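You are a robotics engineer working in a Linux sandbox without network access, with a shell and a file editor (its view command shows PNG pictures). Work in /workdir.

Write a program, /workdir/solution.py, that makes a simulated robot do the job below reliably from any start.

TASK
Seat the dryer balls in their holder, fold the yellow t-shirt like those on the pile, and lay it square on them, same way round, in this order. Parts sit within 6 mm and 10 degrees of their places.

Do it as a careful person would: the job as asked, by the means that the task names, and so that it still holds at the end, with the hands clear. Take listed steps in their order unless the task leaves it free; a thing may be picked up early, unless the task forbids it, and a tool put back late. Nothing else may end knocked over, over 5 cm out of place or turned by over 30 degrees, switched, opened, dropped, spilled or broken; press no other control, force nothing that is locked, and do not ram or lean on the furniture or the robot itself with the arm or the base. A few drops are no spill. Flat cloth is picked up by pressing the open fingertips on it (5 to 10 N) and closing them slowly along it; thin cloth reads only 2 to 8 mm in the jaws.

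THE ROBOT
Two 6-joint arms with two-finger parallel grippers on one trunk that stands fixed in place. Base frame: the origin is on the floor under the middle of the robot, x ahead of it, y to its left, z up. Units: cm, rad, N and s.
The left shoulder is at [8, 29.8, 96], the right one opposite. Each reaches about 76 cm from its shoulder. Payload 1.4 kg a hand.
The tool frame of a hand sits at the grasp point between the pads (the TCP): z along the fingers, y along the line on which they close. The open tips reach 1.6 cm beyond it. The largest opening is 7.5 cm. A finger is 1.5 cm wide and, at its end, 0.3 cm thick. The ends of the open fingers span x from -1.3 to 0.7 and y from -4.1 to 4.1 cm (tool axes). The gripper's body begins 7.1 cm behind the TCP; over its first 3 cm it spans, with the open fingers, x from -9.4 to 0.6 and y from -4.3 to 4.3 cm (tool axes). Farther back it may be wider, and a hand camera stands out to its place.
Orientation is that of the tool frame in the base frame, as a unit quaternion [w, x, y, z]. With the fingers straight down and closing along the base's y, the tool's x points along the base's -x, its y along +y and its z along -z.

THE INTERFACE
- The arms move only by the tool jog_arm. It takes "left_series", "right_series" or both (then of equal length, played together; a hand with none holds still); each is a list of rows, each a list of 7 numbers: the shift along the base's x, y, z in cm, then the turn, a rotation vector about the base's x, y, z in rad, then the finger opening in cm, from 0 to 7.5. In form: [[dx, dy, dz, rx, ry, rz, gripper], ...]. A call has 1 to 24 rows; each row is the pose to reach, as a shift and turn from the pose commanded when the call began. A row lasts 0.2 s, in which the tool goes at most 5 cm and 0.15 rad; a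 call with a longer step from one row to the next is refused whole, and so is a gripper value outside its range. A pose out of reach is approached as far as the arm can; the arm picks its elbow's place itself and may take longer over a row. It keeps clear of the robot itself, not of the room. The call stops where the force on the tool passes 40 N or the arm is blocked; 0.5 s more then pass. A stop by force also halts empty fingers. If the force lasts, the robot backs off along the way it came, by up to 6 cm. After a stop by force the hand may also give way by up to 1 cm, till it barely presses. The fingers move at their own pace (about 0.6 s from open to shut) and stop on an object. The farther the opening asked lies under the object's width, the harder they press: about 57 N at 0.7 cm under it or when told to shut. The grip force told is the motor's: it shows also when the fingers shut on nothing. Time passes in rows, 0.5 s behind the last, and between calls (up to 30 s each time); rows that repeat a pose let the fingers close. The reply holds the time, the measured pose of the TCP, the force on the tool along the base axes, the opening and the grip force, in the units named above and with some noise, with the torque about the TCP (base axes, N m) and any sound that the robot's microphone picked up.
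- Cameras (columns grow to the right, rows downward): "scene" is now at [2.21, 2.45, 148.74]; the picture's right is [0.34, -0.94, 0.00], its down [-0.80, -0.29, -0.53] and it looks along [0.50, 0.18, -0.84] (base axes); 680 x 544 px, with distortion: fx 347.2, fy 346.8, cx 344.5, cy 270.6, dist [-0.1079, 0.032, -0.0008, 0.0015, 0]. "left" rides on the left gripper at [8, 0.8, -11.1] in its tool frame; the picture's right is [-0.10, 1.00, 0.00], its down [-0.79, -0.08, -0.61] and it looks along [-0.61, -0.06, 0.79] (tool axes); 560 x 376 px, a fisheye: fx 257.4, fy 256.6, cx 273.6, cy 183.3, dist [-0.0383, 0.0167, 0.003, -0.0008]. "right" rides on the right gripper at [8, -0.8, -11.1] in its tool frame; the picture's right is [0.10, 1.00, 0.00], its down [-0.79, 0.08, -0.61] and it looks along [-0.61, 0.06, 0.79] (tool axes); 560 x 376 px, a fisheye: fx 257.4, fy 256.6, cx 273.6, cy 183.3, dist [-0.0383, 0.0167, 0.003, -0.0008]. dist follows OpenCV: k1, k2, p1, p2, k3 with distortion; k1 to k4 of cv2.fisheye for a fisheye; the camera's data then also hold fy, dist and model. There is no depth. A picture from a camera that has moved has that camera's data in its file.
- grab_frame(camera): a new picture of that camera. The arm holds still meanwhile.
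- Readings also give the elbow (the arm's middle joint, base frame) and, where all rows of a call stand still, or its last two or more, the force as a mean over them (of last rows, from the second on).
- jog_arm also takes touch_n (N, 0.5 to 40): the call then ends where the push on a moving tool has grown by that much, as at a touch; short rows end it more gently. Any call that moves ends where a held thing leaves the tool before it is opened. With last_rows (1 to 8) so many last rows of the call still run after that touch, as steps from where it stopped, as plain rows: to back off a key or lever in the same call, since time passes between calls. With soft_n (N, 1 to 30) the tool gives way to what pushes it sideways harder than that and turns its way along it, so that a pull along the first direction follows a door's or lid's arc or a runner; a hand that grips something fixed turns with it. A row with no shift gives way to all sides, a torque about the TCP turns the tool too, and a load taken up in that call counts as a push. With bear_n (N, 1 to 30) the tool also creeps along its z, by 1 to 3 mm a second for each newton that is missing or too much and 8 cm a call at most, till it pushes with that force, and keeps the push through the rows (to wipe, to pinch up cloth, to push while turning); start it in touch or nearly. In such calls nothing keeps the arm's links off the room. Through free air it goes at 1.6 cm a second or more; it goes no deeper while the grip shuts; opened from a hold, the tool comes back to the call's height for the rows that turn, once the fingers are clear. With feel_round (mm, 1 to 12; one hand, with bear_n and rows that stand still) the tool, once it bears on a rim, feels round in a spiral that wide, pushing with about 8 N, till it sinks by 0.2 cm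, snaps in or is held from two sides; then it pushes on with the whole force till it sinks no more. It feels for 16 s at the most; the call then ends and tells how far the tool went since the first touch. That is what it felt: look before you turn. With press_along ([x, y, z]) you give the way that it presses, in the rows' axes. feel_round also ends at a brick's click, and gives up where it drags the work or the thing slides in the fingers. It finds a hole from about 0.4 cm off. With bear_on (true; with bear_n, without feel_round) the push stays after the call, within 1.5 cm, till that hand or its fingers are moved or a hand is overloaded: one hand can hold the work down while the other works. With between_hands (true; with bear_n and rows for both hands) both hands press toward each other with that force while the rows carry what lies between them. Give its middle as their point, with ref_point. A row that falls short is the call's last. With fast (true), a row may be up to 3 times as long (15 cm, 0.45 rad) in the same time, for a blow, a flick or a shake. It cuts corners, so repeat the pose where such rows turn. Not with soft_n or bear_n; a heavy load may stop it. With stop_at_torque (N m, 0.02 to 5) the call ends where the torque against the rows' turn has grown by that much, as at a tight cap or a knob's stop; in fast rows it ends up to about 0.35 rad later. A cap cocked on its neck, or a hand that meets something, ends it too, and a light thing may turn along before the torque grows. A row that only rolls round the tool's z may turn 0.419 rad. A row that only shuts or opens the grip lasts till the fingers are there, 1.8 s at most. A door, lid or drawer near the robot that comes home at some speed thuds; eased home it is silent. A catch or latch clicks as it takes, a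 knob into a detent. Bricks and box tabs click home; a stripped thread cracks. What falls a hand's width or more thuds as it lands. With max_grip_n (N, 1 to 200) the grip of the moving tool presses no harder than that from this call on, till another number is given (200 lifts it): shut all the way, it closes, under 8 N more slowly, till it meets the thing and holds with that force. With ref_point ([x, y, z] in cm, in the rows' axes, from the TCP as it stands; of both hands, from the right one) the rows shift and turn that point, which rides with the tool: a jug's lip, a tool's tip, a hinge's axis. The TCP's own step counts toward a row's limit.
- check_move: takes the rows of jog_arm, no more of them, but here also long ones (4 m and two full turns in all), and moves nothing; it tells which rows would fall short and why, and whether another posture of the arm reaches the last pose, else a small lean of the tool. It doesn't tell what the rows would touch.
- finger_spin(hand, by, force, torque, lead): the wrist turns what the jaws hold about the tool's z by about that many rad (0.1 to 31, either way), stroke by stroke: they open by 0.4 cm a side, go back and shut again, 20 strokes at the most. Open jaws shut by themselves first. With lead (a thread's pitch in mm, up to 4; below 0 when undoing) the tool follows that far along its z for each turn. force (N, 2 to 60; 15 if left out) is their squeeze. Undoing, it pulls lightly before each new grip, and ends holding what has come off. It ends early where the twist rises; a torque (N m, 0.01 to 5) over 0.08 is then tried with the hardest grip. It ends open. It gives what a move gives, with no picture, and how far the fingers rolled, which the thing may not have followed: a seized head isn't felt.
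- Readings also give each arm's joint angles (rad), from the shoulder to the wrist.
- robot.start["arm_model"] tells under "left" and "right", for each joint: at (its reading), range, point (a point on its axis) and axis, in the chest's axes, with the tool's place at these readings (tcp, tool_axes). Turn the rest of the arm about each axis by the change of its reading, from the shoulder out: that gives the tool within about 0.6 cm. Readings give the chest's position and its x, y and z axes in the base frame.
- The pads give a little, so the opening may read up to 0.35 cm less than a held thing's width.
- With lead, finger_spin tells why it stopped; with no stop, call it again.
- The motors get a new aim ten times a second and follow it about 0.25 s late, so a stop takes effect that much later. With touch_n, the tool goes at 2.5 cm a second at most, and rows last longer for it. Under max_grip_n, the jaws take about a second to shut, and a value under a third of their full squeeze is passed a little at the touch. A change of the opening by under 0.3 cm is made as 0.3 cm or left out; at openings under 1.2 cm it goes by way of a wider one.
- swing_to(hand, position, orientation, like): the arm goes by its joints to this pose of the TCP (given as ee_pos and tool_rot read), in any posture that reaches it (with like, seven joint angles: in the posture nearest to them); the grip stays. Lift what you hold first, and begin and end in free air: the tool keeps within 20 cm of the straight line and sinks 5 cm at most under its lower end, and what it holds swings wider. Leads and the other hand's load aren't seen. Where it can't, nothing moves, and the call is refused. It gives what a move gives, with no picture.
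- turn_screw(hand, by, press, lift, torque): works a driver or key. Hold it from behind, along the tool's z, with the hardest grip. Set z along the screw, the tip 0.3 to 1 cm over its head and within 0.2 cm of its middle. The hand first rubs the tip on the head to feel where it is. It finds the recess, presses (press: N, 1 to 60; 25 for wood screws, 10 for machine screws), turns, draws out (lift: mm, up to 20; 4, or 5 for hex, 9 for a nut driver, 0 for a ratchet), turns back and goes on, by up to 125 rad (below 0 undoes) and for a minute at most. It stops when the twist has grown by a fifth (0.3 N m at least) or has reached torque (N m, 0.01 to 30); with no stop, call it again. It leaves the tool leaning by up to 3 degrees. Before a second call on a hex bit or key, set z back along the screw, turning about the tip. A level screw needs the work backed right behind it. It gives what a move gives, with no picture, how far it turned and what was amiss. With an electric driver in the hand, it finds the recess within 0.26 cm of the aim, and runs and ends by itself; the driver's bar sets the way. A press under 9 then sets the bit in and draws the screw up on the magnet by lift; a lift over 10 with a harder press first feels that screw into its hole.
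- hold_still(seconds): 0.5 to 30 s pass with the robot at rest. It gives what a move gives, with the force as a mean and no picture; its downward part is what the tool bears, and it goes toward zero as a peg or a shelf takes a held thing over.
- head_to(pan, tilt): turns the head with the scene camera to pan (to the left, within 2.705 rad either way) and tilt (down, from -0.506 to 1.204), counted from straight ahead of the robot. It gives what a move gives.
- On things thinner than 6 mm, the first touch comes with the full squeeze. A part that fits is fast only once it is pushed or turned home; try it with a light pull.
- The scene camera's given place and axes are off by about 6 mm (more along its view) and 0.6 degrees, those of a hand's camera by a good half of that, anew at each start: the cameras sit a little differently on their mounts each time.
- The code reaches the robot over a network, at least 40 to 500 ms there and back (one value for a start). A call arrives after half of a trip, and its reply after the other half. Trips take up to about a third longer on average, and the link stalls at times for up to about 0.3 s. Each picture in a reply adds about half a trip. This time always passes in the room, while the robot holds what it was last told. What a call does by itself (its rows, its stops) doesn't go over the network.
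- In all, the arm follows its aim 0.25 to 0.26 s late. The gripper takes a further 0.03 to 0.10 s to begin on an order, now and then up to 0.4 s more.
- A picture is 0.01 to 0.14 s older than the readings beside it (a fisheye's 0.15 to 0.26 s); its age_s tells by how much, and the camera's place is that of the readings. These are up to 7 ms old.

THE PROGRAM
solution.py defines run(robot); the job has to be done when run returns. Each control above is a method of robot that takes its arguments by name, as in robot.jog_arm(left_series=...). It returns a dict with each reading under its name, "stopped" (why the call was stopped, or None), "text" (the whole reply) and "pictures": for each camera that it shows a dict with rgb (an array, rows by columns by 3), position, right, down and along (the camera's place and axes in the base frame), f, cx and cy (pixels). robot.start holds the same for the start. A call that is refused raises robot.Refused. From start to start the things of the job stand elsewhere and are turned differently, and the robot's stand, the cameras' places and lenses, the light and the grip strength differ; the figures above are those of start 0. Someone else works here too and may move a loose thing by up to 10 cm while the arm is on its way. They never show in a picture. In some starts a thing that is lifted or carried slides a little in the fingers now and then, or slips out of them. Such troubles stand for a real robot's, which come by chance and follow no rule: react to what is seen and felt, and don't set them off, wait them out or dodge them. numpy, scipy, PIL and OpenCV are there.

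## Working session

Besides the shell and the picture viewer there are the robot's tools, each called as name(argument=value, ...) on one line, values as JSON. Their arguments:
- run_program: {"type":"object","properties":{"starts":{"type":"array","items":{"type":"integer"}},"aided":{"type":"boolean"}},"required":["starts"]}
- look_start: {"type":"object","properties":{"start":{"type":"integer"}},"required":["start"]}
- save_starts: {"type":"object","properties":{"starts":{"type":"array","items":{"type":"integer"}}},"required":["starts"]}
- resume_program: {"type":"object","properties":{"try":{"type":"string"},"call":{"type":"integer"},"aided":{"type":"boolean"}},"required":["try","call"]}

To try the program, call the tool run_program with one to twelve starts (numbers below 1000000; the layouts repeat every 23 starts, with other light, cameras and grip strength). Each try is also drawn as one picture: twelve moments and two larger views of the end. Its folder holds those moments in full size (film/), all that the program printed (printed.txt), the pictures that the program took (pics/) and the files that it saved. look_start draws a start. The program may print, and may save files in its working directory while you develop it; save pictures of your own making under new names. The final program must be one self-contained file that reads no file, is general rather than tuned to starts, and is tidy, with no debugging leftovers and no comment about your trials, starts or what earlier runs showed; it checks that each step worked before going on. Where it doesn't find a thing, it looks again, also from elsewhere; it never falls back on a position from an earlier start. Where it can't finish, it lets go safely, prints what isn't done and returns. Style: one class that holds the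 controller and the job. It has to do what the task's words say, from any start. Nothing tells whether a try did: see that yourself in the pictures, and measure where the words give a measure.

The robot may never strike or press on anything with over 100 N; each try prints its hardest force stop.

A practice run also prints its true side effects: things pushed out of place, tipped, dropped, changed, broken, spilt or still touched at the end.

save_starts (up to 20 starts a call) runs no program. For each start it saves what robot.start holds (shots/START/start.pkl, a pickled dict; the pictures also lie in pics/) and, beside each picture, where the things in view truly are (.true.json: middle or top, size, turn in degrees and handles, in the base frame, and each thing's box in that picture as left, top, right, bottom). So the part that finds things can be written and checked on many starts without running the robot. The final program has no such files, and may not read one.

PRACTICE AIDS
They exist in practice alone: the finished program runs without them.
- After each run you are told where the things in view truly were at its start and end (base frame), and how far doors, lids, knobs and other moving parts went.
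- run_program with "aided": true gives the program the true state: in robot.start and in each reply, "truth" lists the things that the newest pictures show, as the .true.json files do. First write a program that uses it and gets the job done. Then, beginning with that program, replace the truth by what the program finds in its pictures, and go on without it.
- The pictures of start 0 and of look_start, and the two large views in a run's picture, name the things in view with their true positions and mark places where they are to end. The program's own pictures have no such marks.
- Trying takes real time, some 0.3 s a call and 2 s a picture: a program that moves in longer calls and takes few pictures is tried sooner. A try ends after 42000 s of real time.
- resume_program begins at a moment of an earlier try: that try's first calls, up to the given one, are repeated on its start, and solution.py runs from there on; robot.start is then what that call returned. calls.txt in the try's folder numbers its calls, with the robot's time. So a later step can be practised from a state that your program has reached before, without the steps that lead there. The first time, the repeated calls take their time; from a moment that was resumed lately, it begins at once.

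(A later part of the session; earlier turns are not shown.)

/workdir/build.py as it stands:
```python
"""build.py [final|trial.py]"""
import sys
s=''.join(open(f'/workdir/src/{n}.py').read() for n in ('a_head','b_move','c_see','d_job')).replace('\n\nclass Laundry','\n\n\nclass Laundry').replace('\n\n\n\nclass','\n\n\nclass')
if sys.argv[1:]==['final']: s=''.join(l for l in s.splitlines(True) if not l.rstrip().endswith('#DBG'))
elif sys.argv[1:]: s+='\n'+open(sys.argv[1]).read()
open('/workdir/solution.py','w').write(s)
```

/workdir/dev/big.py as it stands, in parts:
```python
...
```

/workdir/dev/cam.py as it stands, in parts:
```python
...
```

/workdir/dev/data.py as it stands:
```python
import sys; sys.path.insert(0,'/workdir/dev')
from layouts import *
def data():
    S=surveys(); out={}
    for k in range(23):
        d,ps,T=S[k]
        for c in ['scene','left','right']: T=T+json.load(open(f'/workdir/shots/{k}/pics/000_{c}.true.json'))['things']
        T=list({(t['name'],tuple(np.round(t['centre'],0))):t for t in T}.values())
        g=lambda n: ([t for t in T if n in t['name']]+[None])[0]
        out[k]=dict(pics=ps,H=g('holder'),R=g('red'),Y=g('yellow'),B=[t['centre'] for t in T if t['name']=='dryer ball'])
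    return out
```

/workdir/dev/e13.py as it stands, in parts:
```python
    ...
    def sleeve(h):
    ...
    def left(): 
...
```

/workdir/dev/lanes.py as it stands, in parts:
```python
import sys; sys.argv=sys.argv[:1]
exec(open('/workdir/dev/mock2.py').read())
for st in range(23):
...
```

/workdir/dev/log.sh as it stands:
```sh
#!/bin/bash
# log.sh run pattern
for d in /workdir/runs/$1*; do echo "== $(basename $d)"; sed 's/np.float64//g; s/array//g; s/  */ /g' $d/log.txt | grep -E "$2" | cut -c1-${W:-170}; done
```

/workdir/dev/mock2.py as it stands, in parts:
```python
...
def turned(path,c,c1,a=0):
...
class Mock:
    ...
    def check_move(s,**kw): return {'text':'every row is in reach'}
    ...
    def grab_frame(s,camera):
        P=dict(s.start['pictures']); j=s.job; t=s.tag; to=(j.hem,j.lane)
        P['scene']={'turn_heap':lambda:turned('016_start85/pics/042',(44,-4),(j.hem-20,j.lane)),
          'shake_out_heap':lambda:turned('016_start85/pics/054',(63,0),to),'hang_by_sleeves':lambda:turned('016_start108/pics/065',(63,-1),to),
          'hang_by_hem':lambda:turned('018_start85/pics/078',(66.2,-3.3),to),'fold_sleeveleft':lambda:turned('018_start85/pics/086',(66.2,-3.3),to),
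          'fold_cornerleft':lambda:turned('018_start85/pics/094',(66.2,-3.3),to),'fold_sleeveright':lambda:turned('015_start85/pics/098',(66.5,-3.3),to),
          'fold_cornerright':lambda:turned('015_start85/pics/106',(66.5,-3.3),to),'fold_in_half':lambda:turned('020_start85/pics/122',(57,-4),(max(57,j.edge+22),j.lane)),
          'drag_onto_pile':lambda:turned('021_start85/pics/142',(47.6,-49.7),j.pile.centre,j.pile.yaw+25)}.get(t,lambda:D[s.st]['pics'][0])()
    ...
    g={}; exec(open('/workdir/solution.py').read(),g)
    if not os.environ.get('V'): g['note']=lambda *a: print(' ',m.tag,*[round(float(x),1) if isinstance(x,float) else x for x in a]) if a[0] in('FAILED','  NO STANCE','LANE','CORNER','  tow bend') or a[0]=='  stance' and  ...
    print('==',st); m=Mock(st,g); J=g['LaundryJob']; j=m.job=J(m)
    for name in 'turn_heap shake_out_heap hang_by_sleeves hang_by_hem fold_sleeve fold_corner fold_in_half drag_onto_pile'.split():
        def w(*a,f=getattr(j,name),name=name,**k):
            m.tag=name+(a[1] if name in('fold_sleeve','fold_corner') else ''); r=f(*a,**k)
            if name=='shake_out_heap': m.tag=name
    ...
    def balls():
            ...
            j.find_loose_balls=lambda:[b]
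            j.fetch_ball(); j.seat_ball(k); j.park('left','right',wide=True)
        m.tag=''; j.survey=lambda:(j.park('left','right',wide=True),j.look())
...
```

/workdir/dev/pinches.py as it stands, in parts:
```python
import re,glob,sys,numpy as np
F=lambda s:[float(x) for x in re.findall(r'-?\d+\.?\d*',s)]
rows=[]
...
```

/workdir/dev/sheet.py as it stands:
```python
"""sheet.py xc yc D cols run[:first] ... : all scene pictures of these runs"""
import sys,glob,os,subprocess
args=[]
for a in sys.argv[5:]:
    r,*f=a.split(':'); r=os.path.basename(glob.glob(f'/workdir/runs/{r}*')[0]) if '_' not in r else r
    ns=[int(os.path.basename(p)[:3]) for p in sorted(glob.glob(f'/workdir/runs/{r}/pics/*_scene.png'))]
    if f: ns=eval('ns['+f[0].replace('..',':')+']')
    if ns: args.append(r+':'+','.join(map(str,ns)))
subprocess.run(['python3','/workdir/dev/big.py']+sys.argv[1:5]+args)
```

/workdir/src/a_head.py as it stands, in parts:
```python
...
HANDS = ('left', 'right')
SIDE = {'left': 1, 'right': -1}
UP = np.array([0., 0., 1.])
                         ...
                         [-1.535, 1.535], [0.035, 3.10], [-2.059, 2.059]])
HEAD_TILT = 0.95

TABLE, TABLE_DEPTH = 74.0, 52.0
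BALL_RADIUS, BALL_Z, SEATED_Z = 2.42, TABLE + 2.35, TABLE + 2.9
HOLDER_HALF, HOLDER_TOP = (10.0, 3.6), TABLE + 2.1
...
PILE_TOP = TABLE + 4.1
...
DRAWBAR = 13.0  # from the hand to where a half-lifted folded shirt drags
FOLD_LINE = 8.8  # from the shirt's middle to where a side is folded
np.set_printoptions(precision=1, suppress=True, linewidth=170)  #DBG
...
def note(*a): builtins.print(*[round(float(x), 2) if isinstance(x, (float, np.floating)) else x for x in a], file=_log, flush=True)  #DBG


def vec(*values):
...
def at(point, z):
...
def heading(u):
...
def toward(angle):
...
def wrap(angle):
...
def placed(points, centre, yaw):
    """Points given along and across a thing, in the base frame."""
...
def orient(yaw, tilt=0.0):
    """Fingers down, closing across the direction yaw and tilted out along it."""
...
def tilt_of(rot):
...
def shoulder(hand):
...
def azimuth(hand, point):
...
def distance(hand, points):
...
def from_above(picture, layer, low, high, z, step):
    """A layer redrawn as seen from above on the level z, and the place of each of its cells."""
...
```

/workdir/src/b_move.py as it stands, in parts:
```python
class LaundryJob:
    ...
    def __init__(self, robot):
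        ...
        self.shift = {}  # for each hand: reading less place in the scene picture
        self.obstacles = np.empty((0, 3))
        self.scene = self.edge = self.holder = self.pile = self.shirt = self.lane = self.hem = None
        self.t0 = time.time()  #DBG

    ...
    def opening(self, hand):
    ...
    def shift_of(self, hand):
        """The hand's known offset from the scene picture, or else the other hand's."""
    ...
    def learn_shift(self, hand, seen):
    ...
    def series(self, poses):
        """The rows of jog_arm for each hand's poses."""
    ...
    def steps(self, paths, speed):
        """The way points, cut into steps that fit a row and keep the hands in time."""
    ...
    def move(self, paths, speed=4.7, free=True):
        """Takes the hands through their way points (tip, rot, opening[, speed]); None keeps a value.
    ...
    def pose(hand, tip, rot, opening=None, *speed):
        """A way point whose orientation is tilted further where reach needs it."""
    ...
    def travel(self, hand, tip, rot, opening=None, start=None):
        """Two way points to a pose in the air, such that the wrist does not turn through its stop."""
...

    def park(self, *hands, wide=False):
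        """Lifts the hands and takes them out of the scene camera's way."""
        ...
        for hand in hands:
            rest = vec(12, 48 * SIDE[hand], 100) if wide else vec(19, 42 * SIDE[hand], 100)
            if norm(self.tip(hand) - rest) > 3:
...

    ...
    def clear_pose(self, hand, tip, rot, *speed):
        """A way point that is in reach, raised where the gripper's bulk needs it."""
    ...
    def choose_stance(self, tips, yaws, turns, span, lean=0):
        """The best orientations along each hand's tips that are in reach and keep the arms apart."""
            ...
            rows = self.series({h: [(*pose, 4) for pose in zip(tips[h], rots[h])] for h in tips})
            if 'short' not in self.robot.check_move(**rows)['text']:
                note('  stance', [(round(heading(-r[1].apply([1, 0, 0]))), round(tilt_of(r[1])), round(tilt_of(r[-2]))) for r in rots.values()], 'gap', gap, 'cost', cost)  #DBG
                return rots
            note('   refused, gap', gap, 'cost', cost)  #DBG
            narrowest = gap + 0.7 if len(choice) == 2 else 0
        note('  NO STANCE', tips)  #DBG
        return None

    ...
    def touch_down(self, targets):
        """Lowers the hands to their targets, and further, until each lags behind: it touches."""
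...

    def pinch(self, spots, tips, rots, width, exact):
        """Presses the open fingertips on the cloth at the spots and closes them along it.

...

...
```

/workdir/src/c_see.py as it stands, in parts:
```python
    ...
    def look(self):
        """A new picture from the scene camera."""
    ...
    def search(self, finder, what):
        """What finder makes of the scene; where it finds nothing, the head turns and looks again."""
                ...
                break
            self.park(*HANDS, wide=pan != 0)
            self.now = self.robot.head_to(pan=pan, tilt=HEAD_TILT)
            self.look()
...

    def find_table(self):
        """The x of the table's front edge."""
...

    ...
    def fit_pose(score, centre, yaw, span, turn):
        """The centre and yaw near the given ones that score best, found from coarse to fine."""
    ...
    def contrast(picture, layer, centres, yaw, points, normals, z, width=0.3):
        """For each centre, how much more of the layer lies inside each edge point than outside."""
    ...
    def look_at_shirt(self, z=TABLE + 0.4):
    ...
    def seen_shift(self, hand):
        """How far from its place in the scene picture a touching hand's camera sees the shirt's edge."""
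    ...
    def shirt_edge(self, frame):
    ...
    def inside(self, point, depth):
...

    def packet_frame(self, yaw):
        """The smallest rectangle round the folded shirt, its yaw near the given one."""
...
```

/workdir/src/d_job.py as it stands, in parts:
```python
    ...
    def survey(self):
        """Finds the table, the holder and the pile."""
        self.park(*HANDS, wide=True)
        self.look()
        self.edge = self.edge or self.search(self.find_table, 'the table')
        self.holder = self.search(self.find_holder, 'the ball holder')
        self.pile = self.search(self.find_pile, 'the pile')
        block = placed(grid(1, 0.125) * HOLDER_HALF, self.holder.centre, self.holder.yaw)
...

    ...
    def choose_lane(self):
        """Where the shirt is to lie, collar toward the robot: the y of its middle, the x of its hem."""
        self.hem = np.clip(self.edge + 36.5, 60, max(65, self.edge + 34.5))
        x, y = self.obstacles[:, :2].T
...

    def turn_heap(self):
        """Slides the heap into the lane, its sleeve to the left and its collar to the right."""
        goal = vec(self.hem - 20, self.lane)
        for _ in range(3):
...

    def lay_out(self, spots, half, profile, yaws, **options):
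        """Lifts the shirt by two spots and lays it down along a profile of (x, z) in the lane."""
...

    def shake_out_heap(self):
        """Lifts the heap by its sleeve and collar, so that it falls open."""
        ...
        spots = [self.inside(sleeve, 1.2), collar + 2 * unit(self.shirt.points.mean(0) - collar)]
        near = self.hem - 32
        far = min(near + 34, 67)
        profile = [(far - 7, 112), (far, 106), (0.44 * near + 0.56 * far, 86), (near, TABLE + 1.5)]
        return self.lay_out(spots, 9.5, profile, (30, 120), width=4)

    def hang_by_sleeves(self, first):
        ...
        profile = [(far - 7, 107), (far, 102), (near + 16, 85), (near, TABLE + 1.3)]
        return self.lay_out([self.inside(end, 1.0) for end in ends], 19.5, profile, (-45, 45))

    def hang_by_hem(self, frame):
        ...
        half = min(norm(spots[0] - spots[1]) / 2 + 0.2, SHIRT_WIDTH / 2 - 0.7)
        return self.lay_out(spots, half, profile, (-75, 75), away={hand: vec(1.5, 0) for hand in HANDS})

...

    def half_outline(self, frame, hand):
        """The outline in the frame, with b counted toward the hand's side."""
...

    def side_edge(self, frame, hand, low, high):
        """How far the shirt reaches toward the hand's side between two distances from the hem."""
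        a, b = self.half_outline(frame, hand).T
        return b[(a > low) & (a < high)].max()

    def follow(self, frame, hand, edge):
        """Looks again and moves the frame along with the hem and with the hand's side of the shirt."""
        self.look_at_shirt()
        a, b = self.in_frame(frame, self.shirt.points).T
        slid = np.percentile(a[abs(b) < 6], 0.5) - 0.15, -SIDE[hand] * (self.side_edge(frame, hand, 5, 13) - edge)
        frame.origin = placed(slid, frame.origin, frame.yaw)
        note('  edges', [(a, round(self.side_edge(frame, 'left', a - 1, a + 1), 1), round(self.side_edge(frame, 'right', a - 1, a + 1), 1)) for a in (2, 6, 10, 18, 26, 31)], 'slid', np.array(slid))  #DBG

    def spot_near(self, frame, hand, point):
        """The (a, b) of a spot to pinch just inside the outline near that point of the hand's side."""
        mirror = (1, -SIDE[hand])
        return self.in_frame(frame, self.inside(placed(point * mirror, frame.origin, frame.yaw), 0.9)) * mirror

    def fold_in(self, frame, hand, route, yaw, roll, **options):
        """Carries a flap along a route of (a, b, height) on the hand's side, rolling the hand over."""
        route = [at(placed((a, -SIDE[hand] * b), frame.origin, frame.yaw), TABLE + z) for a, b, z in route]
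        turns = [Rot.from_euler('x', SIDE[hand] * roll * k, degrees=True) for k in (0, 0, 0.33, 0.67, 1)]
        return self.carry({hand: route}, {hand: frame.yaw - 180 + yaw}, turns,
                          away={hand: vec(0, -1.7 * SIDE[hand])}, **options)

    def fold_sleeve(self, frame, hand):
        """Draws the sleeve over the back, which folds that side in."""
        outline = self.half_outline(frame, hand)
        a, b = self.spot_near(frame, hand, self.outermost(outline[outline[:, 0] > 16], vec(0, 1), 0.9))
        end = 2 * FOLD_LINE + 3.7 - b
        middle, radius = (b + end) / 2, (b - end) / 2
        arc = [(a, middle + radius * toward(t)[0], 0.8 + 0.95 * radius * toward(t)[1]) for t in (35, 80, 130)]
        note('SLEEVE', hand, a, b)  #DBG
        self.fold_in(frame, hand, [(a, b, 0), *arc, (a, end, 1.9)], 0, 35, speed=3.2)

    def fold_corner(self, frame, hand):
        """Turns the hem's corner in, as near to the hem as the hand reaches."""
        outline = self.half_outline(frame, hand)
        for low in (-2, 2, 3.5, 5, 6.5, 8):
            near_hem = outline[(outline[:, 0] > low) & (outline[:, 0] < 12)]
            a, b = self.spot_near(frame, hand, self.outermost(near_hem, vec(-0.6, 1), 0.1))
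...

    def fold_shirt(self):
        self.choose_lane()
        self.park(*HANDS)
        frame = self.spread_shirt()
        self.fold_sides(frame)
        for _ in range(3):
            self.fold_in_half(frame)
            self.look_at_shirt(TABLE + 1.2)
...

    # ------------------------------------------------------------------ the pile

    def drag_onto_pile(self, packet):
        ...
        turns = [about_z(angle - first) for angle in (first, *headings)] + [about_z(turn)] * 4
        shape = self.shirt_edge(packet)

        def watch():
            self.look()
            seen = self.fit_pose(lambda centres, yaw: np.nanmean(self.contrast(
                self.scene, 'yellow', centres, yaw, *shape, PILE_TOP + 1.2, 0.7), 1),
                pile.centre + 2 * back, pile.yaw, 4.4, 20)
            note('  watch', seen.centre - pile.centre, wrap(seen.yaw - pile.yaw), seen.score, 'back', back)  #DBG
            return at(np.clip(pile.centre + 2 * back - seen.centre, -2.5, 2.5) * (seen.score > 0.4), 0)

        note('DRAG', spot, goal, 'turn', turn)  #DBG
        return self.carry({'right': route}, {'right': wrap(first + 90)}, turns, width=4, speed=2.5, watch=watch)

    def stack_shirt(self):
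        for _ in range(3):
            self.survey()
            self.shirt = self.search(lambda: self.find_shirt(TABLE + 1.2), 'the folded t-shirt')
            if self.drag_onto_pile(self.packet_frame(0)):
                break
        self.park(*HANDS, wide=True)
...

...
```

View /tmp/a.png

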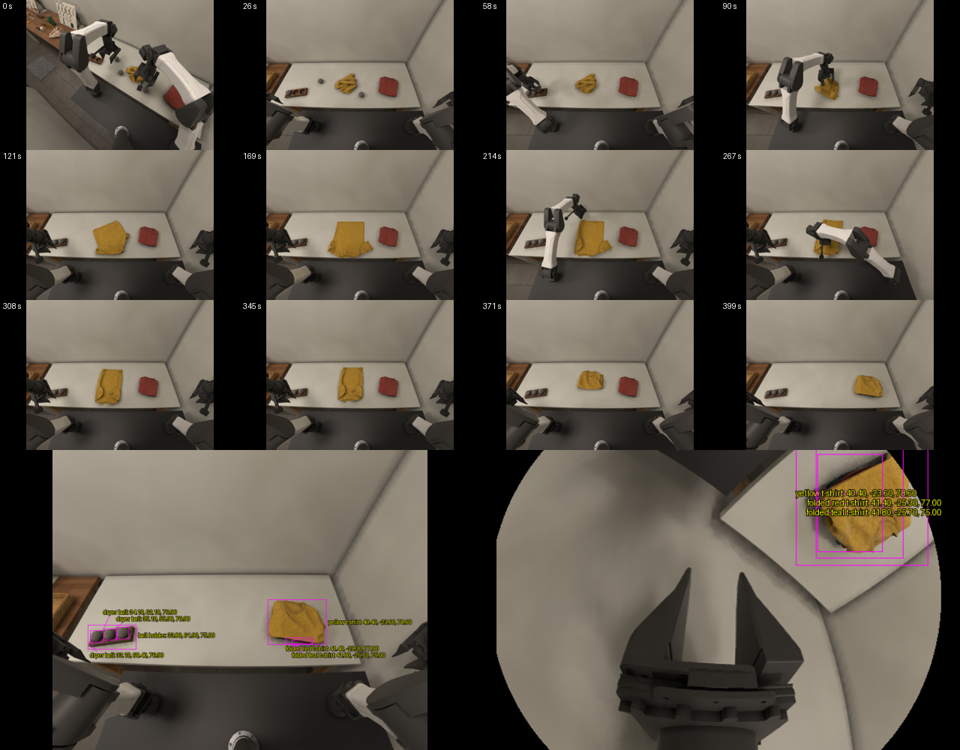

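```bash
cd /workdir && cp -r src src_v1 && python3 - <<'E'
import re
def sub(path, old, new, count=1):
    s=open(path).read(); assert old in s,(path,old); open(path,'w').write(s.replace(old,new) if count==0 else s.replace(old,new,count))
def cut(path, start, end, new):
    s=open(path).read(); i=s.index(start); j=s.index(end,i) if end else len(s); open(path,'w').write(s[:i]+new+s[j:])
A,B,C,D=[f'src/{n}.py' for n in ('a_head','b_move','c_see','d_job')]
sub(A,'import re\n','')
sub(A,"FOLD_LINE = 8.8  # from the shirt's middle to where a side is folded","FOLD_LINE = np.array([8.1, 8.5])  # from the shirt's middle to a side's fold, at the hem and at the sleeve\nSLEEVE_AT = 28.0  # from the hem")
sub(B,"        self.obstacles = np.empty((0, 3))\n","        self.wide = set()  # hands that rest far out to the side\n        self.obstacles = np.empty((0, 3))\n")
sub(B,"def park(self, *hands, wide=False):","def park(self, *hands):")
sub(B,"rest = vec(12, 48 * SIDE[hand], 100) if wide else","rest = vec(12, 48 * SIDE[hand], 100) if hand in self.wide else")
sub(B,"""            if 'short' not in self.robot.check_move(**rows)['text']:""","""            verdict = self.robot.check_move(**rows)['text']
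            if 'short' not in verdict:""")
sub(B,"note('   refused, gap', gap, 'cost', cost)","note('   refused, gap', gap, 'cost', cost, verdict[:300])")
sub(B,"note('  NO STANCE', tips)","note('  NO STANCE', [t[1] for t in tips.values()])")
cut(B,"    def pinch(",None,'''    def pinch(self, spots, tips, rots, width):
        """Presses the open fingertips on the cloth at the spots and closes them along it.

        Returns by how much each hand had to be moved from its planned tip to get there.
        """
        tilts = {hand: tilt_of(rots[hand][1]) for hand in spots}
        self.move({hand: self.travel(hand, tips[hand][0], rots[hand][0], width)
                   + [(tips[hand][1] + (3 + 0.03 * tilts[hand]) * UP, rots[hand][1], width, 3.5)]
                   for hand in spots})
        targets = self.touch_down({hand: tips[hand][1] + (0.03 * tilts[hand] - 0.6) * UP for hand in spots})
        paths, offsets = {}, {}
        for hand, spot in spots.items():
            seen = self.seen_shift(hand)
            if seen is not None and tilts[hand] < 15:
                self.learn_shift(hand, seen)
            goal = tips[hand][1][:2] if seen is None else spot[:2] + seen
            offsets[hand] = at(goal - tips[hand][1][:2], 0)
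            skid = 0.015 * tilts[hand] * toward(azimuth(hand, goal))
            touch = at(targets[hand][:2] + goal - skid - self.tip(hand)[:2], self.tip(hand)[2])
            note('  touch', hand, self.tip(hand), 'target', targets[hand], 'goal', goal, self.now[hand + '_contact_force'])  #DBG
            pressed = touch - np.interp(distance(hand, goal), *PRESS_DEPTH) * UP
            paths[hand] = [(at(targets[hand], touch[2] + 1.2), None, None), (touch + 1.2 * UP, None, None, 1),
                           (touch + 0.4 * UP, None, None), (pressed + 0.3 * UP, None, None, 0.8)]
            closing = [gap for gap in width - 0.8 * np.arange(1, 4) if gap > 1.2] + [0, 0, 0]
            paths[hand] += [(pressed - 0.2 * (k % 2) * UP, None, gap) for k, gap in enumerate(closing)]
        self.move(paths, free=False)
        for hand in spots: note('  closed', hand, self.now['t'], self.tip(hand), self.now[hand + '_contact_force'], self.opening(hand))  #DBG
        return offsets

    def holds_cloth(self, hands):
        return min(map(self.opening, hands)) > 0.08

    def grasp(self, routes, yaws, turns=None, width=3.5, span=30, lean=0):
        """Pinches the cloth at the start of each hand's route.

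        Returns each hand's poses along the rest of its route, or None if the cloth was not caught.
        """
        tips = {hand: np.array([route[0] + 8 * UP, *route, route[-1] + 7 * UP]) + at(self.shift_of(hand), 0)
                for hand, route in routes.items()}
        turns = turns or [Rot.identity()] * len(routes[next(iter(routes))])
        rots = self.choose_stance(tips, yaws, [turns[0], *turns, turns[-1]], span, lean)
        if rots is None:
            return None
        offsets = self.pinch({hand: route[0] for hand, route in routes.items()}, tips, rots, width)
        if not self.holds_cloth(routes):
            self.release(routes)
            return None
        return {hand: list(zip(tips[hand][2:-1] + offsets[hand], rots[hand][2:-1])) for hand in routes}

    def draw(self, poses, first, last, speed, offset=(0, 0)):
        """Takes the cloth through a slice of the poses, moved by the offset; tells if it is still held."""
        paths = {hand: [self.clear_pose(hand, tip + at(offset, 0), rot) for tip, rot in path[first:last]]
                 for hand, path in poses.items()}
        for path in paths.values() if last is None else ():
            path[-1] += (0.7 * speed,)
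        held = self.move(paths, speed, free=False) and self.holds_cloth(poses)
        note('  drawn', held, self.now['t'], [(self.tip(h), self.opening(h), self.now[h + '_contact_force']) for h in poses])  #DBG
        return held

    def release(self, hands, away=None):
        """Lets go of the cloth and parks the hands; away is the way each of them leaves."""
        paths = {}
        for hand in hands:
            tip, rot = self.aim[hand][0] + self.sag[hand], self.aim[hand][1]
            tip[2] = max(tip[2], self.tip(hand)[2] - 0.2)
            aside = at(away[hand], 0) if away else 0
            paths[hand] = [(tip + 0.2 * k * UP, None, 3.5) for k in (1, 2, 3)]
            paths[hand] += [self.pose(hand, tip + rise * UP + aside, rot, None, pace)
                            for rise, pace in ((2, 2), (7, 3.5))]
        self.move(paths)
        self.park(*hands)
''')
sub(A,"HEAD_TILT = 0.95\n","HEAD_TILT = 0.95\n# How far below a touch to aim for a press of some 6 N, by the distance from the shoulder.\nPRESS_DEPTH = ((32, 46, 58, 63), (0.9, 1.3, 2.1, 2.6))\n")
sub(C,"            self.park(*HANDS, wide=pan != 0)\n","            self.park(*HANDS)\n")
sub(C,"    def find_table(self):",'''    def search_beside(self, hand, finder, what):
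        """Searches for a thing that the hand may hide. It moves aside only then: a wall may be near."""
        found = finder()
        if hand not in self.wide and (found is None or SIDE[hand] * found.centre[1] > 38):
            self.wide.add(hand)
            self.park(hand)
            self.look()
            found = None
        return found or self.search(finder, what)

    def find_table(self):''')
sub(C,"    def packet_frame(self, yaw):",'''    def yellow_in(self, frame):
        """Looks, and returns a and b of all that is yellow, though an arm may cut the shirt in parts."""
        self.look()
        yellow, xy = from_above(self.scene, 'yellow', frame.origin - (45, 32), frame.origin + (10, 32),
                                TABLE + 0.6, 0.2)
        return self.in_frame(frame, xy[ndimage.binary_opening(yellow > 0.5)]).T

    def fold_line(self, frame, hand):
        """How far the straight edge on the hand's side is from the middle, at the hem and at the sleeve."""
        a, b = self.yellow_in(frame)
        stations = np.arange(1.5, SLEEVE_AT + 2)
        reach = np.array([(-SIDE[hand] * b[abs(a - s) < 0.5]).max(initial=-50) for s in stations])
        slopes = np.arange(-0.3, 0.3, 0.004)
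        starts = reach - slopes[:, None] * stations
        outer = np.sort(starts)[:, -2]
        best = np.exp(-((starts - outer[:, None]) / 0.35) ** 2).sum(1).argmax()
        note('  line', hand, outer[best] + slopes[best] * vec(0, SLEEVE_AT), np.maximum(reach[::3], 0))  #DBG
        return outer[best] + slopes[best] * vec(0, SLEEVE_AT)

    def packet_frame(self, yaw):''')
sub(D,'''        self.park(*HANDS, wide=True)
        self.look()
        self.edge = self.edge or self.search(self.find_table, 'the table')
        self.holder = self.search(self.find_holder, 'the ball holder')
        self.pile = self.search(self.find_pile, 'the pile')''','''        self.park(*HANDS)
        self.look()
        self.edge = self.edge or self.search(self.find_table, 'the table')
        self.holder = self.search_beside('left', self.find_holder, 'the ball holder')
        self.pile = self.search_beside('right', self.find_pile, 'the pile')''')
sub(D,", wide=True)",")",0)
sub(D,"self.hem = np.clip(self.edge + 36.5, 60, max(65, self.edge + 34.5))","self.hem = np.clip(self.edge + 38.5, 63, max(69, self.edge + 34.5))\n        self.front = max(self.edge + 3.5, 28)")
sub(B,"self.lane = self.hem = None","self.lane = self.hem = self.front = None")
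sub(D,"goal = vec(self.hem - 20, self.lane)","goal = vec(self.front + 12, self.lane)")
sub(D,"        near = self.hem - 32\n","        near = self.front\n",0)
cut(D,"    def lay_out(","    def shake_out_heap",'''    def lay_out(self, spots, half, profile, yaws, away, width=3.5):
        """Lifts the shirt by two spots and lays it down along a profile of (x, z) in the lane."""
        routes = {}
        for hand, spot in zip(HANDS, spots):
            y = self.lane + SIDE[hand] * half
            routes[hand] = [at(spot, TABLE), at(spot, TABLE + 10)] + [vec(x, y, z) for x, z in profile]
        note('LAY', spots, half)  #DBG
        poses = self.grasp(routes, dict(zip(HANDS, yaws)), width=width, span=60)
        if poses is None:
            return False
        held = self.draw(poses, 0, None, 4.6)
        self.release(HANDS, {hand: (away[0], SIDE[hand] * away[1]) for hand in HANDS})
        return held

''')
sub(D,"(30, 120), width=4)","(30, 120), (-2, 2), width=4)")
sub(D,"profile, (-45, 45))","profile, (-45, 45), (0, 2.5))")
sub(D,"(-75, 75), away={hand: vec(1.5, 0) for hand in HANDS})","(-75, 75), (1.5, 0))")
cut(D,"    def half_outline(","    def fold_shirt(",'''    def side_edge(self, frame, hand, low, high):
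        """How far the shirt reaches toward the hand's side between two distances from the hem."""
        a, b = self.in_frame(frame, self.shirt.points).T
        return (-SIDE[hand] * b[(a > low) & (a < high)]).max(initial=0)

    def aim_at_collar(self, frame):
        """Turns the frame about the middle of the hem till it points between the collar's two tips."""
        outline = self.in_frame(frame, self.shirt.outline)
        neck = sum(self.outermost(outline, vec(1, side), 0.3) for side in (0.25, -0.25)) / 2
        note('  neck', neck)  #DBG
        frame.yaw += np.clip(heading(neck), -4, 4)

    def follow(self, frame, hand, edges):
        """Looks again and moves the frame along with the hem and with the hand's side of the shirt."""
        self.look_at_shirt()
        a, b = self.in_frame(frame, self.shirt.points).T
        low, high = -SIDE[hand] * (self.side_marks(frame, hand) - edges)
        turn = np.clip((high - low) / 14, -0.1, 0.1)
        slid = np.percentile(a[abs(b) < 5], 0.5) - 0.15, low - 4 * turn
        frame.origin = placed(slid, frame.origin, frame.yaw)
        frame.yaw += np.degrees(turn)
        note('  edges', [(a, round(float(self.side_edge(frame, 'left', a - 1, a + 1)), 1), round(float(self.side_edge(frame, 'right', a - 1, a + 1)), 1)) for a in (2, 6, 10, 18, 26, 31)], 'slid', np.array(slid), np.degrees(turn))  #DBG

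    def side_marks(self, frame, hand):
        return vec(self.side_edge(frame, hand, 3, 5), self.side_edge(frame, hand, 17, 19))

    def fold_side(self, frame, hand):
        """Draws the sleeve over the back and steers it till that side's fold lies straight and true."""
        mirror = vec(1, -SIDE[hand])
        outline = self.in_frame(frame, self.shirt.outline) * mirror
        cuff = self.outermost(outline[outline[:, 0] > 16], vec(0, 1), 0.9)
        spot = self.inside(placed(cuff * mirror, frame.origin, frame.yaw), 0.9)
        a, b = self.in_frame(frame, spot) * mirror
        end = min(21.5 - b, 3)
        middle, radius = (b + end) / 2, (b - end) / 2
        route = [(a - t / 260, middle + radius * toward(t)[0], 0.8 + 0.9 * radius * toward(t)[1])
                 for t in (35, 80, 130)] + [(a - 0.7, end, 2.6), (a - 0.7, end, 2)]
        route = [at(spot, TABLE)] + [at(placed(point[:2] * mirror, frame.origin, frame.yaw), TABLE + point[2])
                                     for point in np.array(route)]
        turns = [Rot.from_euler('xy', (30 * SIDE[hand] * k, -12 * k), degrees=True) for k in (0, 0, 0.33, 0.67, 1, 1)]
        note('SLEEVE', hand, a, b)  #DBG
        poses = self.grasp({hand: route}, {hand: frame.yaw - 180}, turns)
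        if poses is None:
            return
        held, moved = self.draw(poses, 0, -1, 3.2), np.zeros(2)
        for _ in range(6):
            at_hem, at_sleeve = self.fold_line(frame, hand) - FOLD_LINE
            if not held or max(abs(at_hem) / 0.5, abs(at_sleeve) / 0.35) < 1:
                break
            step = np.clip((0.6 * (at_hem - at_sleeve), -1.8 * at_sleeve), (-1, -3), (1.5, 1.5))
            moved = np.clip(moved + step, (-2, -8), (5, 3))
            held = self.draw(poses, -2, -1, 1.2, placed(moved * mirror, 0, frame.yaw))
        if held:
            self.draw(poses, -1, None, 1.2, placed(moved * mirror, 0, frame.yaw))
        note('  moved', moved)  #DBG
        self.release([hand], {hand: (0, -1.7 * SIDE[hand])})

    def fold_sides(self, frame):
        """Folds both sides in, so that a straight strip is left."""
        self.aim_at_collar(frame)
        for hand, other in (HANDS, HANDS[::-1]):
            anchor = self.side_marks(frame, other)
            for _ in range(3):
                if self.side_edge(frame, hand, 18, 32) > FOLD_LINE[1] + 4:
                    self.fold_side(frame, hand)
                    self.follow(frame, other, anchor)

    def strip_frame(self):
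        frame = self.packet_frame(180)
        frame.origin = placed((-frame.length / 2, 0), frame.origin, frame.yaw)
        return frame

    def shoulder_spots(self, frame):
        """Where to pinch the strip beside its collar."""
        outline = self.in_frame(frame, self.shirt.outline)
        top = outline[abs(outline[:, 0] - frame.length + 8) < 3, 1]
        middle = (top.min() + top.max()) / 2
        return {hand: self.inside(placed((frame.length, middle - 8.2 * SIDE[hand]), frame.origin, frame.yaw), 1.3)
                for hand in HANDS}

    def push_strip(self, frame, way):
        """Presses on the strip and slides it that far away from the table's edge."""
        middle = placed((frame.length / 2, 0), frame.origin, frame.yaw)
        hand = min(HANDS, key=lambda h: distance(h, middle))
        start = at(middle + self.shift_of(hand), TABLE)
        end = start + vec(way, 0, 0)
        rot = self.grip_rot(hand, end, 0)
        note('PUSH', hand, start, way, tilt_of(rot))  #DBG
        self.move({hand: self.travel(hand, start + 8 * UP, rot, 7.5) + [(start + 3.5 * UP, rot, None, 3)]})
        self.touch_down({hand: start + 0.5 * UP})
        depth = self.tip(hand)[2] - TABLE - 0.8 * np.interp(distance(hand, start), *PRESS_DEPTH)
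        self.move({hand: [(start + depth * UP, None, None, 0.7), (end + depth * UP, None, None, 1),
                          (end + 3 * UP, None, None, 1.5), self.pose(hand, end + 8 * UP, rot)]})
        self.park(hand)

    def fold_in_half(self, frame):
        """Lifts the strip by its shoulders, draws it nearer if need be, and lays them over on the hem."""
        spots = self.shoulder_spots(frame)
        nearest = min(spot[0] for spot in spots.values())
        if nearest < self.edge + 2.7:
            return self.push_strip(frame, self.edge + 4 - nearest)
        grips = {hand: self.in_frame(frame, spot) for hand, spot in spots.items()}
        middle = np.mean(list(grips.values()), axis=0)
        reach = max(distance(hand, frame.origin + (0, 6.7 * SIDE[hand])) for hand in HANDS)
        pull = np.clip(1.1 * (reach - 63), 0, max(0, min(nearest - 22, frame.origin[0] - self.edge - 22)))
        routes = {}
        for hand, (start, b) in grips.items():
            end = pull + frame.length - start - OVERLAP
            centre, radius = (start + pull + end) / 2, (start + pull - end) / 2
            route = [(start, b, 0), (start + min(pull, 1.5) - 0.5, b, 4), (start + pull - 2.2, b, 8)]
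            route += [(centre + radius * toward(t)[0], b - middle[1], 0.8 + 0.85 * radius * toward(t)[1])
                      for t in (60, 90, 120, 150)] + [(end, b - middle[1], 2.6)]
            routes[hand] = [at(placed(point[:2], frame.origin, frame.yaw), TABLE + point[2]) for point in route]
        note('HALF', frame.length, 'pull', pull, grips)  #DBG
        poses = self.grasp(routes, {'left': -80, 'right': 80}, lean=25)
        if poses is None:
            return None
        if self.draw(poses, 0, 2, 3.5):
            a, b = self.yellow_in(frame)
            hem = np.percentile(a[abs(b) < 5], 0.5) - 0.15
            corners = np.percentile(b[a < hem + 4], (1, 99))
            note('  hem', hem - pull, corners)  #DBG
            offset = np.clip((hem - pull, corners.mean()), -3, 3)
            self.draw(poses, 2, None, 3.5, placed(offset, 0, frame.yaw))
        return self.release(HANDS, {hand: (2, 0) for hand in HANDS})

''')
sub(A,"SLEEVE_AT = 28.0  # from the hem","SLEEVE_AT = 28.0  # from the hem\nOVERLAP = 2.0  # of the collar beyond the hem in a folded shirt")
cut(D,"        self.park(*HANDS)\n        frame = self.spread_shirt()","    # ------------------------------------------------------------------ the pile",'''        self.fold_sides(self.spread_shirt())
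        for _ in range(5):
            self.fold_in_half(self.strip_frame())
            self.look_at_shirt(TABLE + 0.8)
            if self.packet_frame(0).length < 26:
                return
        raise RuntimeError('the t-shirt does not fold in half')

''')
cut(D,"        shape = self.shirt_edge(packet)","    def stack_shirt",'''        shape = self.shirt_edge(packet)
        note('DRAG', spot, goal, 'turn', turn)  #DBG
        poses = self.grasp({'right': route}, {'right': wrap(first + 90)}, turns, width=4)
        if poses is None:
            return False
        held = self.draw(poses, 0, -4, 2.5)
        for k in (-4, -3, -2):
            self.look()
            held = held and self.draw(poses, k, k + 1, 2.5)
        self.look()
        seen = self.fit_pose(lambda centres, yaw: np.nanmean(self.contrast(
            self.scene, 'yellow', centres, yaw, *shape, PILE_TOP + 1.2, 0.7), 1),
            pile.centre + 2 * back, pile.yaw, 4.4, 20)
        note('  watch', placed(seen.centre - pile.centre, 0, -pile.yaw), wrap(seen.yaw - pile.yaw), seen.score, 'back', back)  #DBG
        held = held and self.draw(poses, -1, None, 2.5)
        self.release(['right'])
        return held

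''')
E
cat > dev/t2.py <<'E'
def trial(job, steps):
    job.shift={'left':vec(0.6,-0.3),'right':vec(1.4,0.7)}
    job.survey()
    for lane in (-15,-4,10):
        for x,z in ((28,74),(26,74),(24,74),(24,82),(22,82),(20,82)):
            rows=job.series({h:[(vec(35,lane+6.7*SIDE[h],85),orient(-80*SIDE[h],28),4),(vec(x,lane+6.7*SIDE[h],z),orient(-80*SIDE[h],28),4)] for h in HANDS})
            note('CHK',lane,x,z,job.robot.check_move(**rows)['text'][:200])
    return steps[1:]
E
python3 - <<'E'
s=open('/workdir/dev/mock2.py').read()
s=s.replace("'fold_sleeveleft':","'fold_sideleft':").replace("turned('018_start85/pics/086',(66.2,-3.3),to)","turned('018_start85/pics/094',(66.2,-3.3),to)").replace("'fold_sleeveright':lambda:turned('015_start85/pics/098',(66.5,-3.3),to)","'fold_sideright':lambda:turned('015_start85/pics/106',(66.5,-3.3),to)")
s=s.replace("fold_sleeve fold_corner fold_in_half","fold_side fold_in_half").replace("in('fold_sleeve','fold_corner')","in('fold_side',)").replace(",wide=True","")
s=s.replace("'fold_in_half':lambda:turned('020_start85/pics/122',(57,-4),(max(57,j.edge+22),j.lane))","'fold_in_half':lambda:turned('020_start85/pics/122',(57,-4),(max(62,j.edge+22),j.lane)) if s.n['left_opening']>1 else turned('015_start85/pics/106',(66.5,-3.3),to)")
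s=s.replace("(j.hem-20,j.lane)","(j.front+12,j.lane)").replace("(63,0),to)","(63,0),(j.front+32,j.lane))").replace("(63,-1),to)","(63,-1),(j.front+32,j.lane))")
s=s.replace("a[0] in('FAILED',","a[0] in('FAILED','PUSH','HALF',")
open('/workdir/dev/mock2.py','w').write(s)
E
python3 build.py && V=1 python3 dev/mock2.py 16 >/dev/null; python3 dev/mock2.py 16 9 2 8 7 2>&1 | cut -c1-190
```

```text
== 16
   LANE -4.0 gap 2.8 hem 65.1
  fold_in_half HALF 38.1 pull 4.3 {'left': array([35.4, -6.5]), 'right': array([36.3,  4.4])}
  drag_onto_pile   tow bend 16.2 ok True len 58.9 max x 64.9 r 60.2
Done.
243.1 cpu 6
== 9
   LANE -10.0 gap -1.6 hem 70.7
  hang_by_hem   stance [(-15, 36, 54), (15, 28, 40)] gap 27.2 cost 212.2
  fold_in_half PUSH right [ 53.8 -11.5  74. ] 3.2 18.0
  drag_onto_pile   tow bend 7.9 ok True len 27.8 max x 58.7 r 52.9
Done.
233.1 cpu 4
== 2
   LANE -11.0 gap 1.3 hem 69.0
  hang_by_hem   stance [(-75, 28, 52), (75, 28, 40)] gap 29.5 cost 54.8
  fold_in_half HALF 38.1 pull 11.6 {'left': array([35.3, -6.7]), 'right': array([36.3,  4.5])}
  drag_onto_pile   tow bend 2.0 ok False len 62.3 max x 76.5 r 75.3
Done.
248.9 cpu 5
== 8
   LANE -19.0 gap 1.6 hem 64.9
  fold_in_half HALF 38.1 pull 9.2 {'left': array([35.4, -6.5]), 'right': array([36.3,  4.4])}
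  drag_onto_pile   tow bend 15.6 ok True len 46.5 max x 55.4 r 54.8
Done.
242.7 cpu 6
== 7
   LANE -1.0 gap 5.6 hem 63.0
  fold_in_half HALF 38.1 pull 1.0 {'left': array([35.3, -6.7]), 'right': array([36.3,  4.5])}
  drag_onto_pile   tow bend 17.3 ok True len 49.5 max x 55.3 r 49.3
Done.
242.3 cpu 6
```

```bash
cd /workdir && sed -i 's/max(69, self.edge + 34.5))/max(69, self.edge + 33.5))/' src/d_job.py && python3 build.py dev/t2.py
```

```text
(no output)
```

resume_program(try="015_start85", call=55)

```text
start 85: the program ran to its end; ended at 192 s after 91 calls; force stops 0; side effects: none; picture: runs/028_start85/film.png
truly, at the start (base frame, cm): ball holder middle [49.9, 32.3, 75.0], turned 148.0 degrees; dryer ball middle [36.7, 14.5, 76.3], turned 28.0 degrees; dryer ball middle [55.5, 12.7, 76.3], turned 153.0 degrees; dryer ball middle [40.9, -21.6, 76.3], turned 107.0 degrees; yellow t-shirt middle [42.9, -7.6, 76.4], its own corners (two of the hem, then the upper outer ends) [[41.5, -5.2, 74.2], [37.8, -0.2, 74.3], [40.0, 0.4, 74.4], [47.9, -12.8, 74.1]], the middle of its top edge [45.1, 4.2, 74.2], 26% lying open
truly, at the end (base frame, cm): ball holder middle [49.9, 32.3, 75.0], turned 148.0 degrees; dryer ball middle [53.2, 37.7, 76.9], turned 112.0 degrees; dryer ball middle [49.7, 32.0, 77.1], turned -132.0 degrees; dryer ball middle [46.3, 26.8, 76.9], turned -125.0 degrees; yellow t-shirt middle [47.4, -5.3, 74.8], its own corners (two of the hem, then the upper outer ends) [[66.5, 3.9, 74.6], [67.2, -11.1, 75.1], [35.9, -7.8, 76.9], [37.4, -7.7, 76.0]], the middle of its top edge [30.2, -6.2, 74.2], 58% lying open; folded red t-shirt middle [47.6, -49.7, 77.0], turned -115.0 degrees; folded teal t-shirt middle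 [47.5, -50.7, 75.0], turned -118.0 degrees
Not done: fold the t-shirt, lay it on the pile; the t-shirt does not fold in half.
```

```bash
cd /workdir; W=230 dev/log.sh 028 'CHK|line|edges|neck|moved|SLEEVE|closed|frame|STOP|HALF|hem|packet|watch|RESULT|refused|FAIL'; S=300 python3 dev/sheet.py 48 -3 52 6 028_start85:-18..-6
```

```text
== 028_start85
CHK -15 28 74 every row is in reach
CHK -15 26 74 every row is in reach
CHK -15 24 74 every row is in reach
CHK -15 24 82 every row is in reach
CHK -15 22 82 every row is in reach
CHK -15 20 82 every row is in reach
CHK -4 28 74 every row is in reach
CHK -4 26 74 every row is in reach
CHK -4 24 74 every row is in reach
CHK -4 24 82 every row is in reach
CHK -4 22 82 every row is in reach
CHK -4 20 82 every row is in reach
CHK 10 28 74 every row is in reach
CHK 10 26 74 every row is in reach
CHK 10 24 74 every row is in reach
CHK 10 24 82 every row is in reach
CHK 10 22 82 every row is in reach
CHK 10 20 82 every row is in reach
LANE -4.0 gap 2.56 hem 64.7
 frame [66.1 -3.2] 183.0 W 27.71 L 37.15 fill 1.0
 neck [37.1 0.5]
SLEEVE left 27.65 20.2
 closed left 147.0 [38.3 14.5 74.1] [-0.4, 0.1, 5.5] 0.3
 line left [11.3 8.9] [11.3 10.7 10.3 0. 0. 0. 0. 8.5 8.9 8.7]
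 line left [9.2 8.6] [9.1 8.9 8.7 0. 0. 0. 0. 3.1 8.5 8.5]
 line left [8.2 8.3] [8.1 7.9 7.7 7.7 0. 0. 0. 0. 8.1 8.3]
 moved [ 2.1 -0.9]
 edges [(2, 8.2, 13.9), (6, 8.2, 13.8), (10, 8.1, 13.8), (18, 8.2, 14.0), (26, 8.5, 20.4), (31, 8.6, 17.9)] slid [-0. 0.] -0.11
SLEEVE right 28.26 20.07
 closed right 167.0 [ 40.7 -25. 74.1] [-0.4, 0.8, 6.3] 0.26
 line right [14.7 7.7] [13.7 13.6 0. 0. 0. 0. 5. 5.6 6. 6.8]
 line right [14.2 8.9] [13.7 11.6 0. 0. 0. 0. 6.2 7. 7.8 8.6]
 line right [11.5 8.5] [11.2 11. 0. 0. 0. 0. 4.4 6.4 7. 7.8]
 line right [10.4 7.9] [ 9.9 10. 0. 0. 0. 0. 0. 6.2 7. 7.8]
 line right [10.2 9.1] [10.1 9.8 0. 0. 0. 0. 0. 7.2 8. 9. ]
 line right [10.3 8.5] [10.2 10. 0. 0. 0. 0. 0. 6.8 7.2 8.4]
 moved [5. 0.7]
 edges [(2, 8.2, 10.2), (6, 8.3, 10.0), (10, 8.2, 9.7), (18, 8.2, 9.8), (26, 8.2, 10.5), (31, 8.2, 10.8)] slid [0.4 0. ] 0.21
 packet [48.2 -5.6] 184.0 L 38.51 W 19.15 fill 0.89
HALF 38.51 pull 4.72 {'left': ([35.8, -7.4]), 'right': ([35.3, 6.1])}
 refused, gap 17.3 cost 4.2 right hand would fall short: row 1, 2, 3, 4, 5 (row 1: the arm would meet the robot's body; short by 27.2 cm and 1.623 rad; another posture of the arm reaches the last pose)
 refused, gap 18.96 cost 9.8 right hand would fall short: row 1, 2, 3, 4, 5, 6, 7, 8, 9, 10 (row 1: the arm would meet the robot's body; short by 28.5 cm and 1.71 rad; another posture of the arm reaches the last pose)
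 refused, gap 20.38 cost 14.7 right hand would fall short: row 1, 2, 3, 4, 5, 6, 7, 8, 9, 10 (row 1: the arm would meet the robot's body; short by 29.3 cm and 1.763 rad; another posture of the arm reaches the last pose)
 refused, gap 22.07 cost 20.3 right hand would fall short: row 1, 2, 3, 4, 5, 6, 7, 8, 9, 10 (row 1: the arm would meet the robot's body; short by 29.3 cm and 1.763 rad; another posture of the arm reaches the last pose)
 refused, gap 23.49 cost 25.2 right hand would fall short: row 1, 2, 3, 4, 5, 6, 7, 8, 9, 10 (row 1: the arm would meet the robot's body; short by 29.3 cm and 1.763 rad; another posture of the arm reaches the last pose)
 packet [48. -5.5] 4.0 L 38.11 W 18.96 fill 0.9
 packet [48. -5.5] 184.0 L 38.11 W 18.96 fill 0.9
HALF 38.11 pull 4.28 {'left': ([35.6, -7.3]), 'right': ([34.9, 6.4])}
 refused, gap 17.51 cost 4.2 right hand would fall short: row 1, 2, 3, 4, 5 (row 1: the arm would meet the robot's body; short by 26.9 cm and 1.606 rad; another posture of the arm reaches the last pose)
 refused, gap 19.18 cost 9.8 right hand would fall short: row 1, 2, 3, 4, 5, 6, 7, 8, 9, 10 (row 1: the arm would meet the robot's body; short by 28.3 cm and 1.71 rad; another posture of the arm reaches the last pose)
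 refused, gap 20.59 cost 14.7 right hand would fall short: row 1, 2, 3, 4, 5, 6, 7, 8, 9, 10 (row 1: the arm would meet the robot's body; short by 29.1 cm and 1.745 rad; another posture of the arm reaches the last pose)
 refused, gap 22.28 cost 20.3 right hand would fall short: row 1, 2, 3, 4, 5, 6, 7, 8, 9, 10 (row 1: the arm would meet the robot's body; short by 29.1 cm and 1.745 rad; another posture of the arm reaches the last pose)
 refused, gap 23.71 cost 25.2 right hand would fall short: row 1, 2, 3, 4, 5, 6, 7, 8, 9, 10 (row 1: the arm would meet the robot's body; short by 29.1 cm and 1.745 rad; another posture of the arm reaches the last pose)
 packet [48. -5.5] 4.0 L 38.11 W 18.97 fill 0.9
 packet [48. -5.5] 184.0 L 38.11 W 18.97 fill 0.9
HALF 38.11 pull 4.27 {'left': ([35.6, -7.3]), 'right': ([34.9, 6.4])}
 refused, gap 17.51 cost 4.2 right hand would fall short: row 1, 2, 3, 4, 5 (row 1: the arm would meet the robot's body; short by 26.9 cm and 1.606 rad; another posture of the arm reaches the last pose)
 refused, gap 19.18 cost 9.8 right hand would fall short: row 1, 2, 3, 4, 5, 6, 7, 8, 9, 10 (row 1: the arm would meet the robot's body; short by 28.3 cm and 1.71 rad; another posture of the arm reaches the last pose)
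 refused, gap 20.59 cost 14.7 right hand would fall short: row 1, 2, 3, 4, 5, 6, 7, 8, 9, 10 (row 1: the arm would meet the robot's body; short by 29.1 cm and 1.745 rad; another posture of the arm reaches the last pose)
 refused, gap 22.28 cost 20.3 right hand would fall short: row 1, 2, 3, 4, 5, 6, 7, 8, 9, 10 (row 1: the arm would meet the robot's body; short by 29.1 cm and 1.745 rad; another posture of the arm reaches the last pose)
 refused, gap 23.71 cost 25.2 right hand would fall short: row 1, 2, 3, 4, 5, 6, 7, 8, 9, 10 (row 1: the arm would meet the robot's body; short by 29.1 cm and 1.745 rad; another posture of the arm reaches the last pose)
 packet [48. -5.5] 4.0 L 38.11 W 18.95 fill 0.9
 packet [48. -5.5] 184.0 L 38.11 W 18.95 fill 0.9
HALF 38.11 pull 4.28 {'left': ([35.6, -7.3]), 'right': ([34.9, 6.4])}
 refused, gap 17.51 cost 4.2 right hand would fall short: row 1, 2, 3, 4, 5 (row 1: the arm would meet the robot's body; short by 26.9 cm and 1.606 rad; another posture of the arm reaches the last pose)
 refused, gap 19.18 cost 9.8 right hand would fall short: row 1, 2, 3, 4, 5, 6, 7, 8, 9, 10 (row 1: the arm would meet the robot's body; short by 28.3 cm and 1.71 rad; another posture of the arm reaches the last pose)
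 refused, gap 20.59 cost 14.7 right hand would fall short: row 1, 2, 3, 4, 5, 6, 7, 8, 9, 10 (row 1: the arm would meet the robot's body; short by 29.1 cm and 1.745 rad; another posture of the arm reaches the last pose)
 refused, gap 22.28 cost 20.3 right hand would fall short: row 1, 2, 3, 4, 5, 6, 7, 8, 9, 10 (row 1: the arm would meet the robot's body; short by 29.1 cm and 1.745 rad; another posture of the arm reaches the last pose)
 refused, gap 23.71 cost 25.2 right hand would fall short: row 1, 2, 3, 4, 5, 6, 7, 8, 9, 10 (row 1: the arm would meet the robot's body; short by 29.1 cm and 1.745 rad; another posture of the arm reaches the last pose)
 packet [48. -5.5] 4.0 L 38.11 W 18.98 fill 0.9
 packet [48. -5.5] 184.0 L 38.11 W 18.98 fill 0.9
HALF 38.11 pull 4.27 {'left': ([35.6, -7.5]), 'right': ([34.9, 6.4])}
 refused, gap 17.71 cost 4.2 right hand would fall short: row 1, 2, 3, 4, 5 (row 1: the arm would meet the robot's body; short by 26.9 cm and 1.606 rad; another posture of the arm reaches the last pose)
 refused, gap 19.38 cost 9.8 right hand would fall short: row 1, 2, 3, 4, 5, 6, 7, 8, 9, 10 (row 1: the arm would meet the robot's body; short by 28.3 cm and 1.71 rad; another posture of the arm reaches the last pose)
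 refused, gap 20.79 cost 14.7 right hand would fall short: row 1, 2, 3, 4, 5, 6, 7, 8, 9, 10 (row 1: the arm would meet the robot's body; short by 29.1 cm and 1.745 rad; another posture of the arm reaches the last pose)
 refused, gap 22.48 cost 20.3 right hand would fall short: row 1, 2, 3, 4, 5, 6, 7, 8, 9, 10 (row 1: the arm would meet the robot's body; short by 29.1 cm and 1.745 rad; another posture of the arm reaches the last pose)
 refused, gap 23.91 cost 25.2 right hand would fall short: row 1, 2, 3, 4, 5, 6, 7, 8, 9, 10 (row 1: the arm would meet the robot's body; short by 29.1 cm and 1.745 rad; another posture of the arm reaches the last pose)
 packet [48. -5.5] 4.0 L 38.11 W 18.92 fill 0.9
FAILED the t-shirt does not fold in half
```

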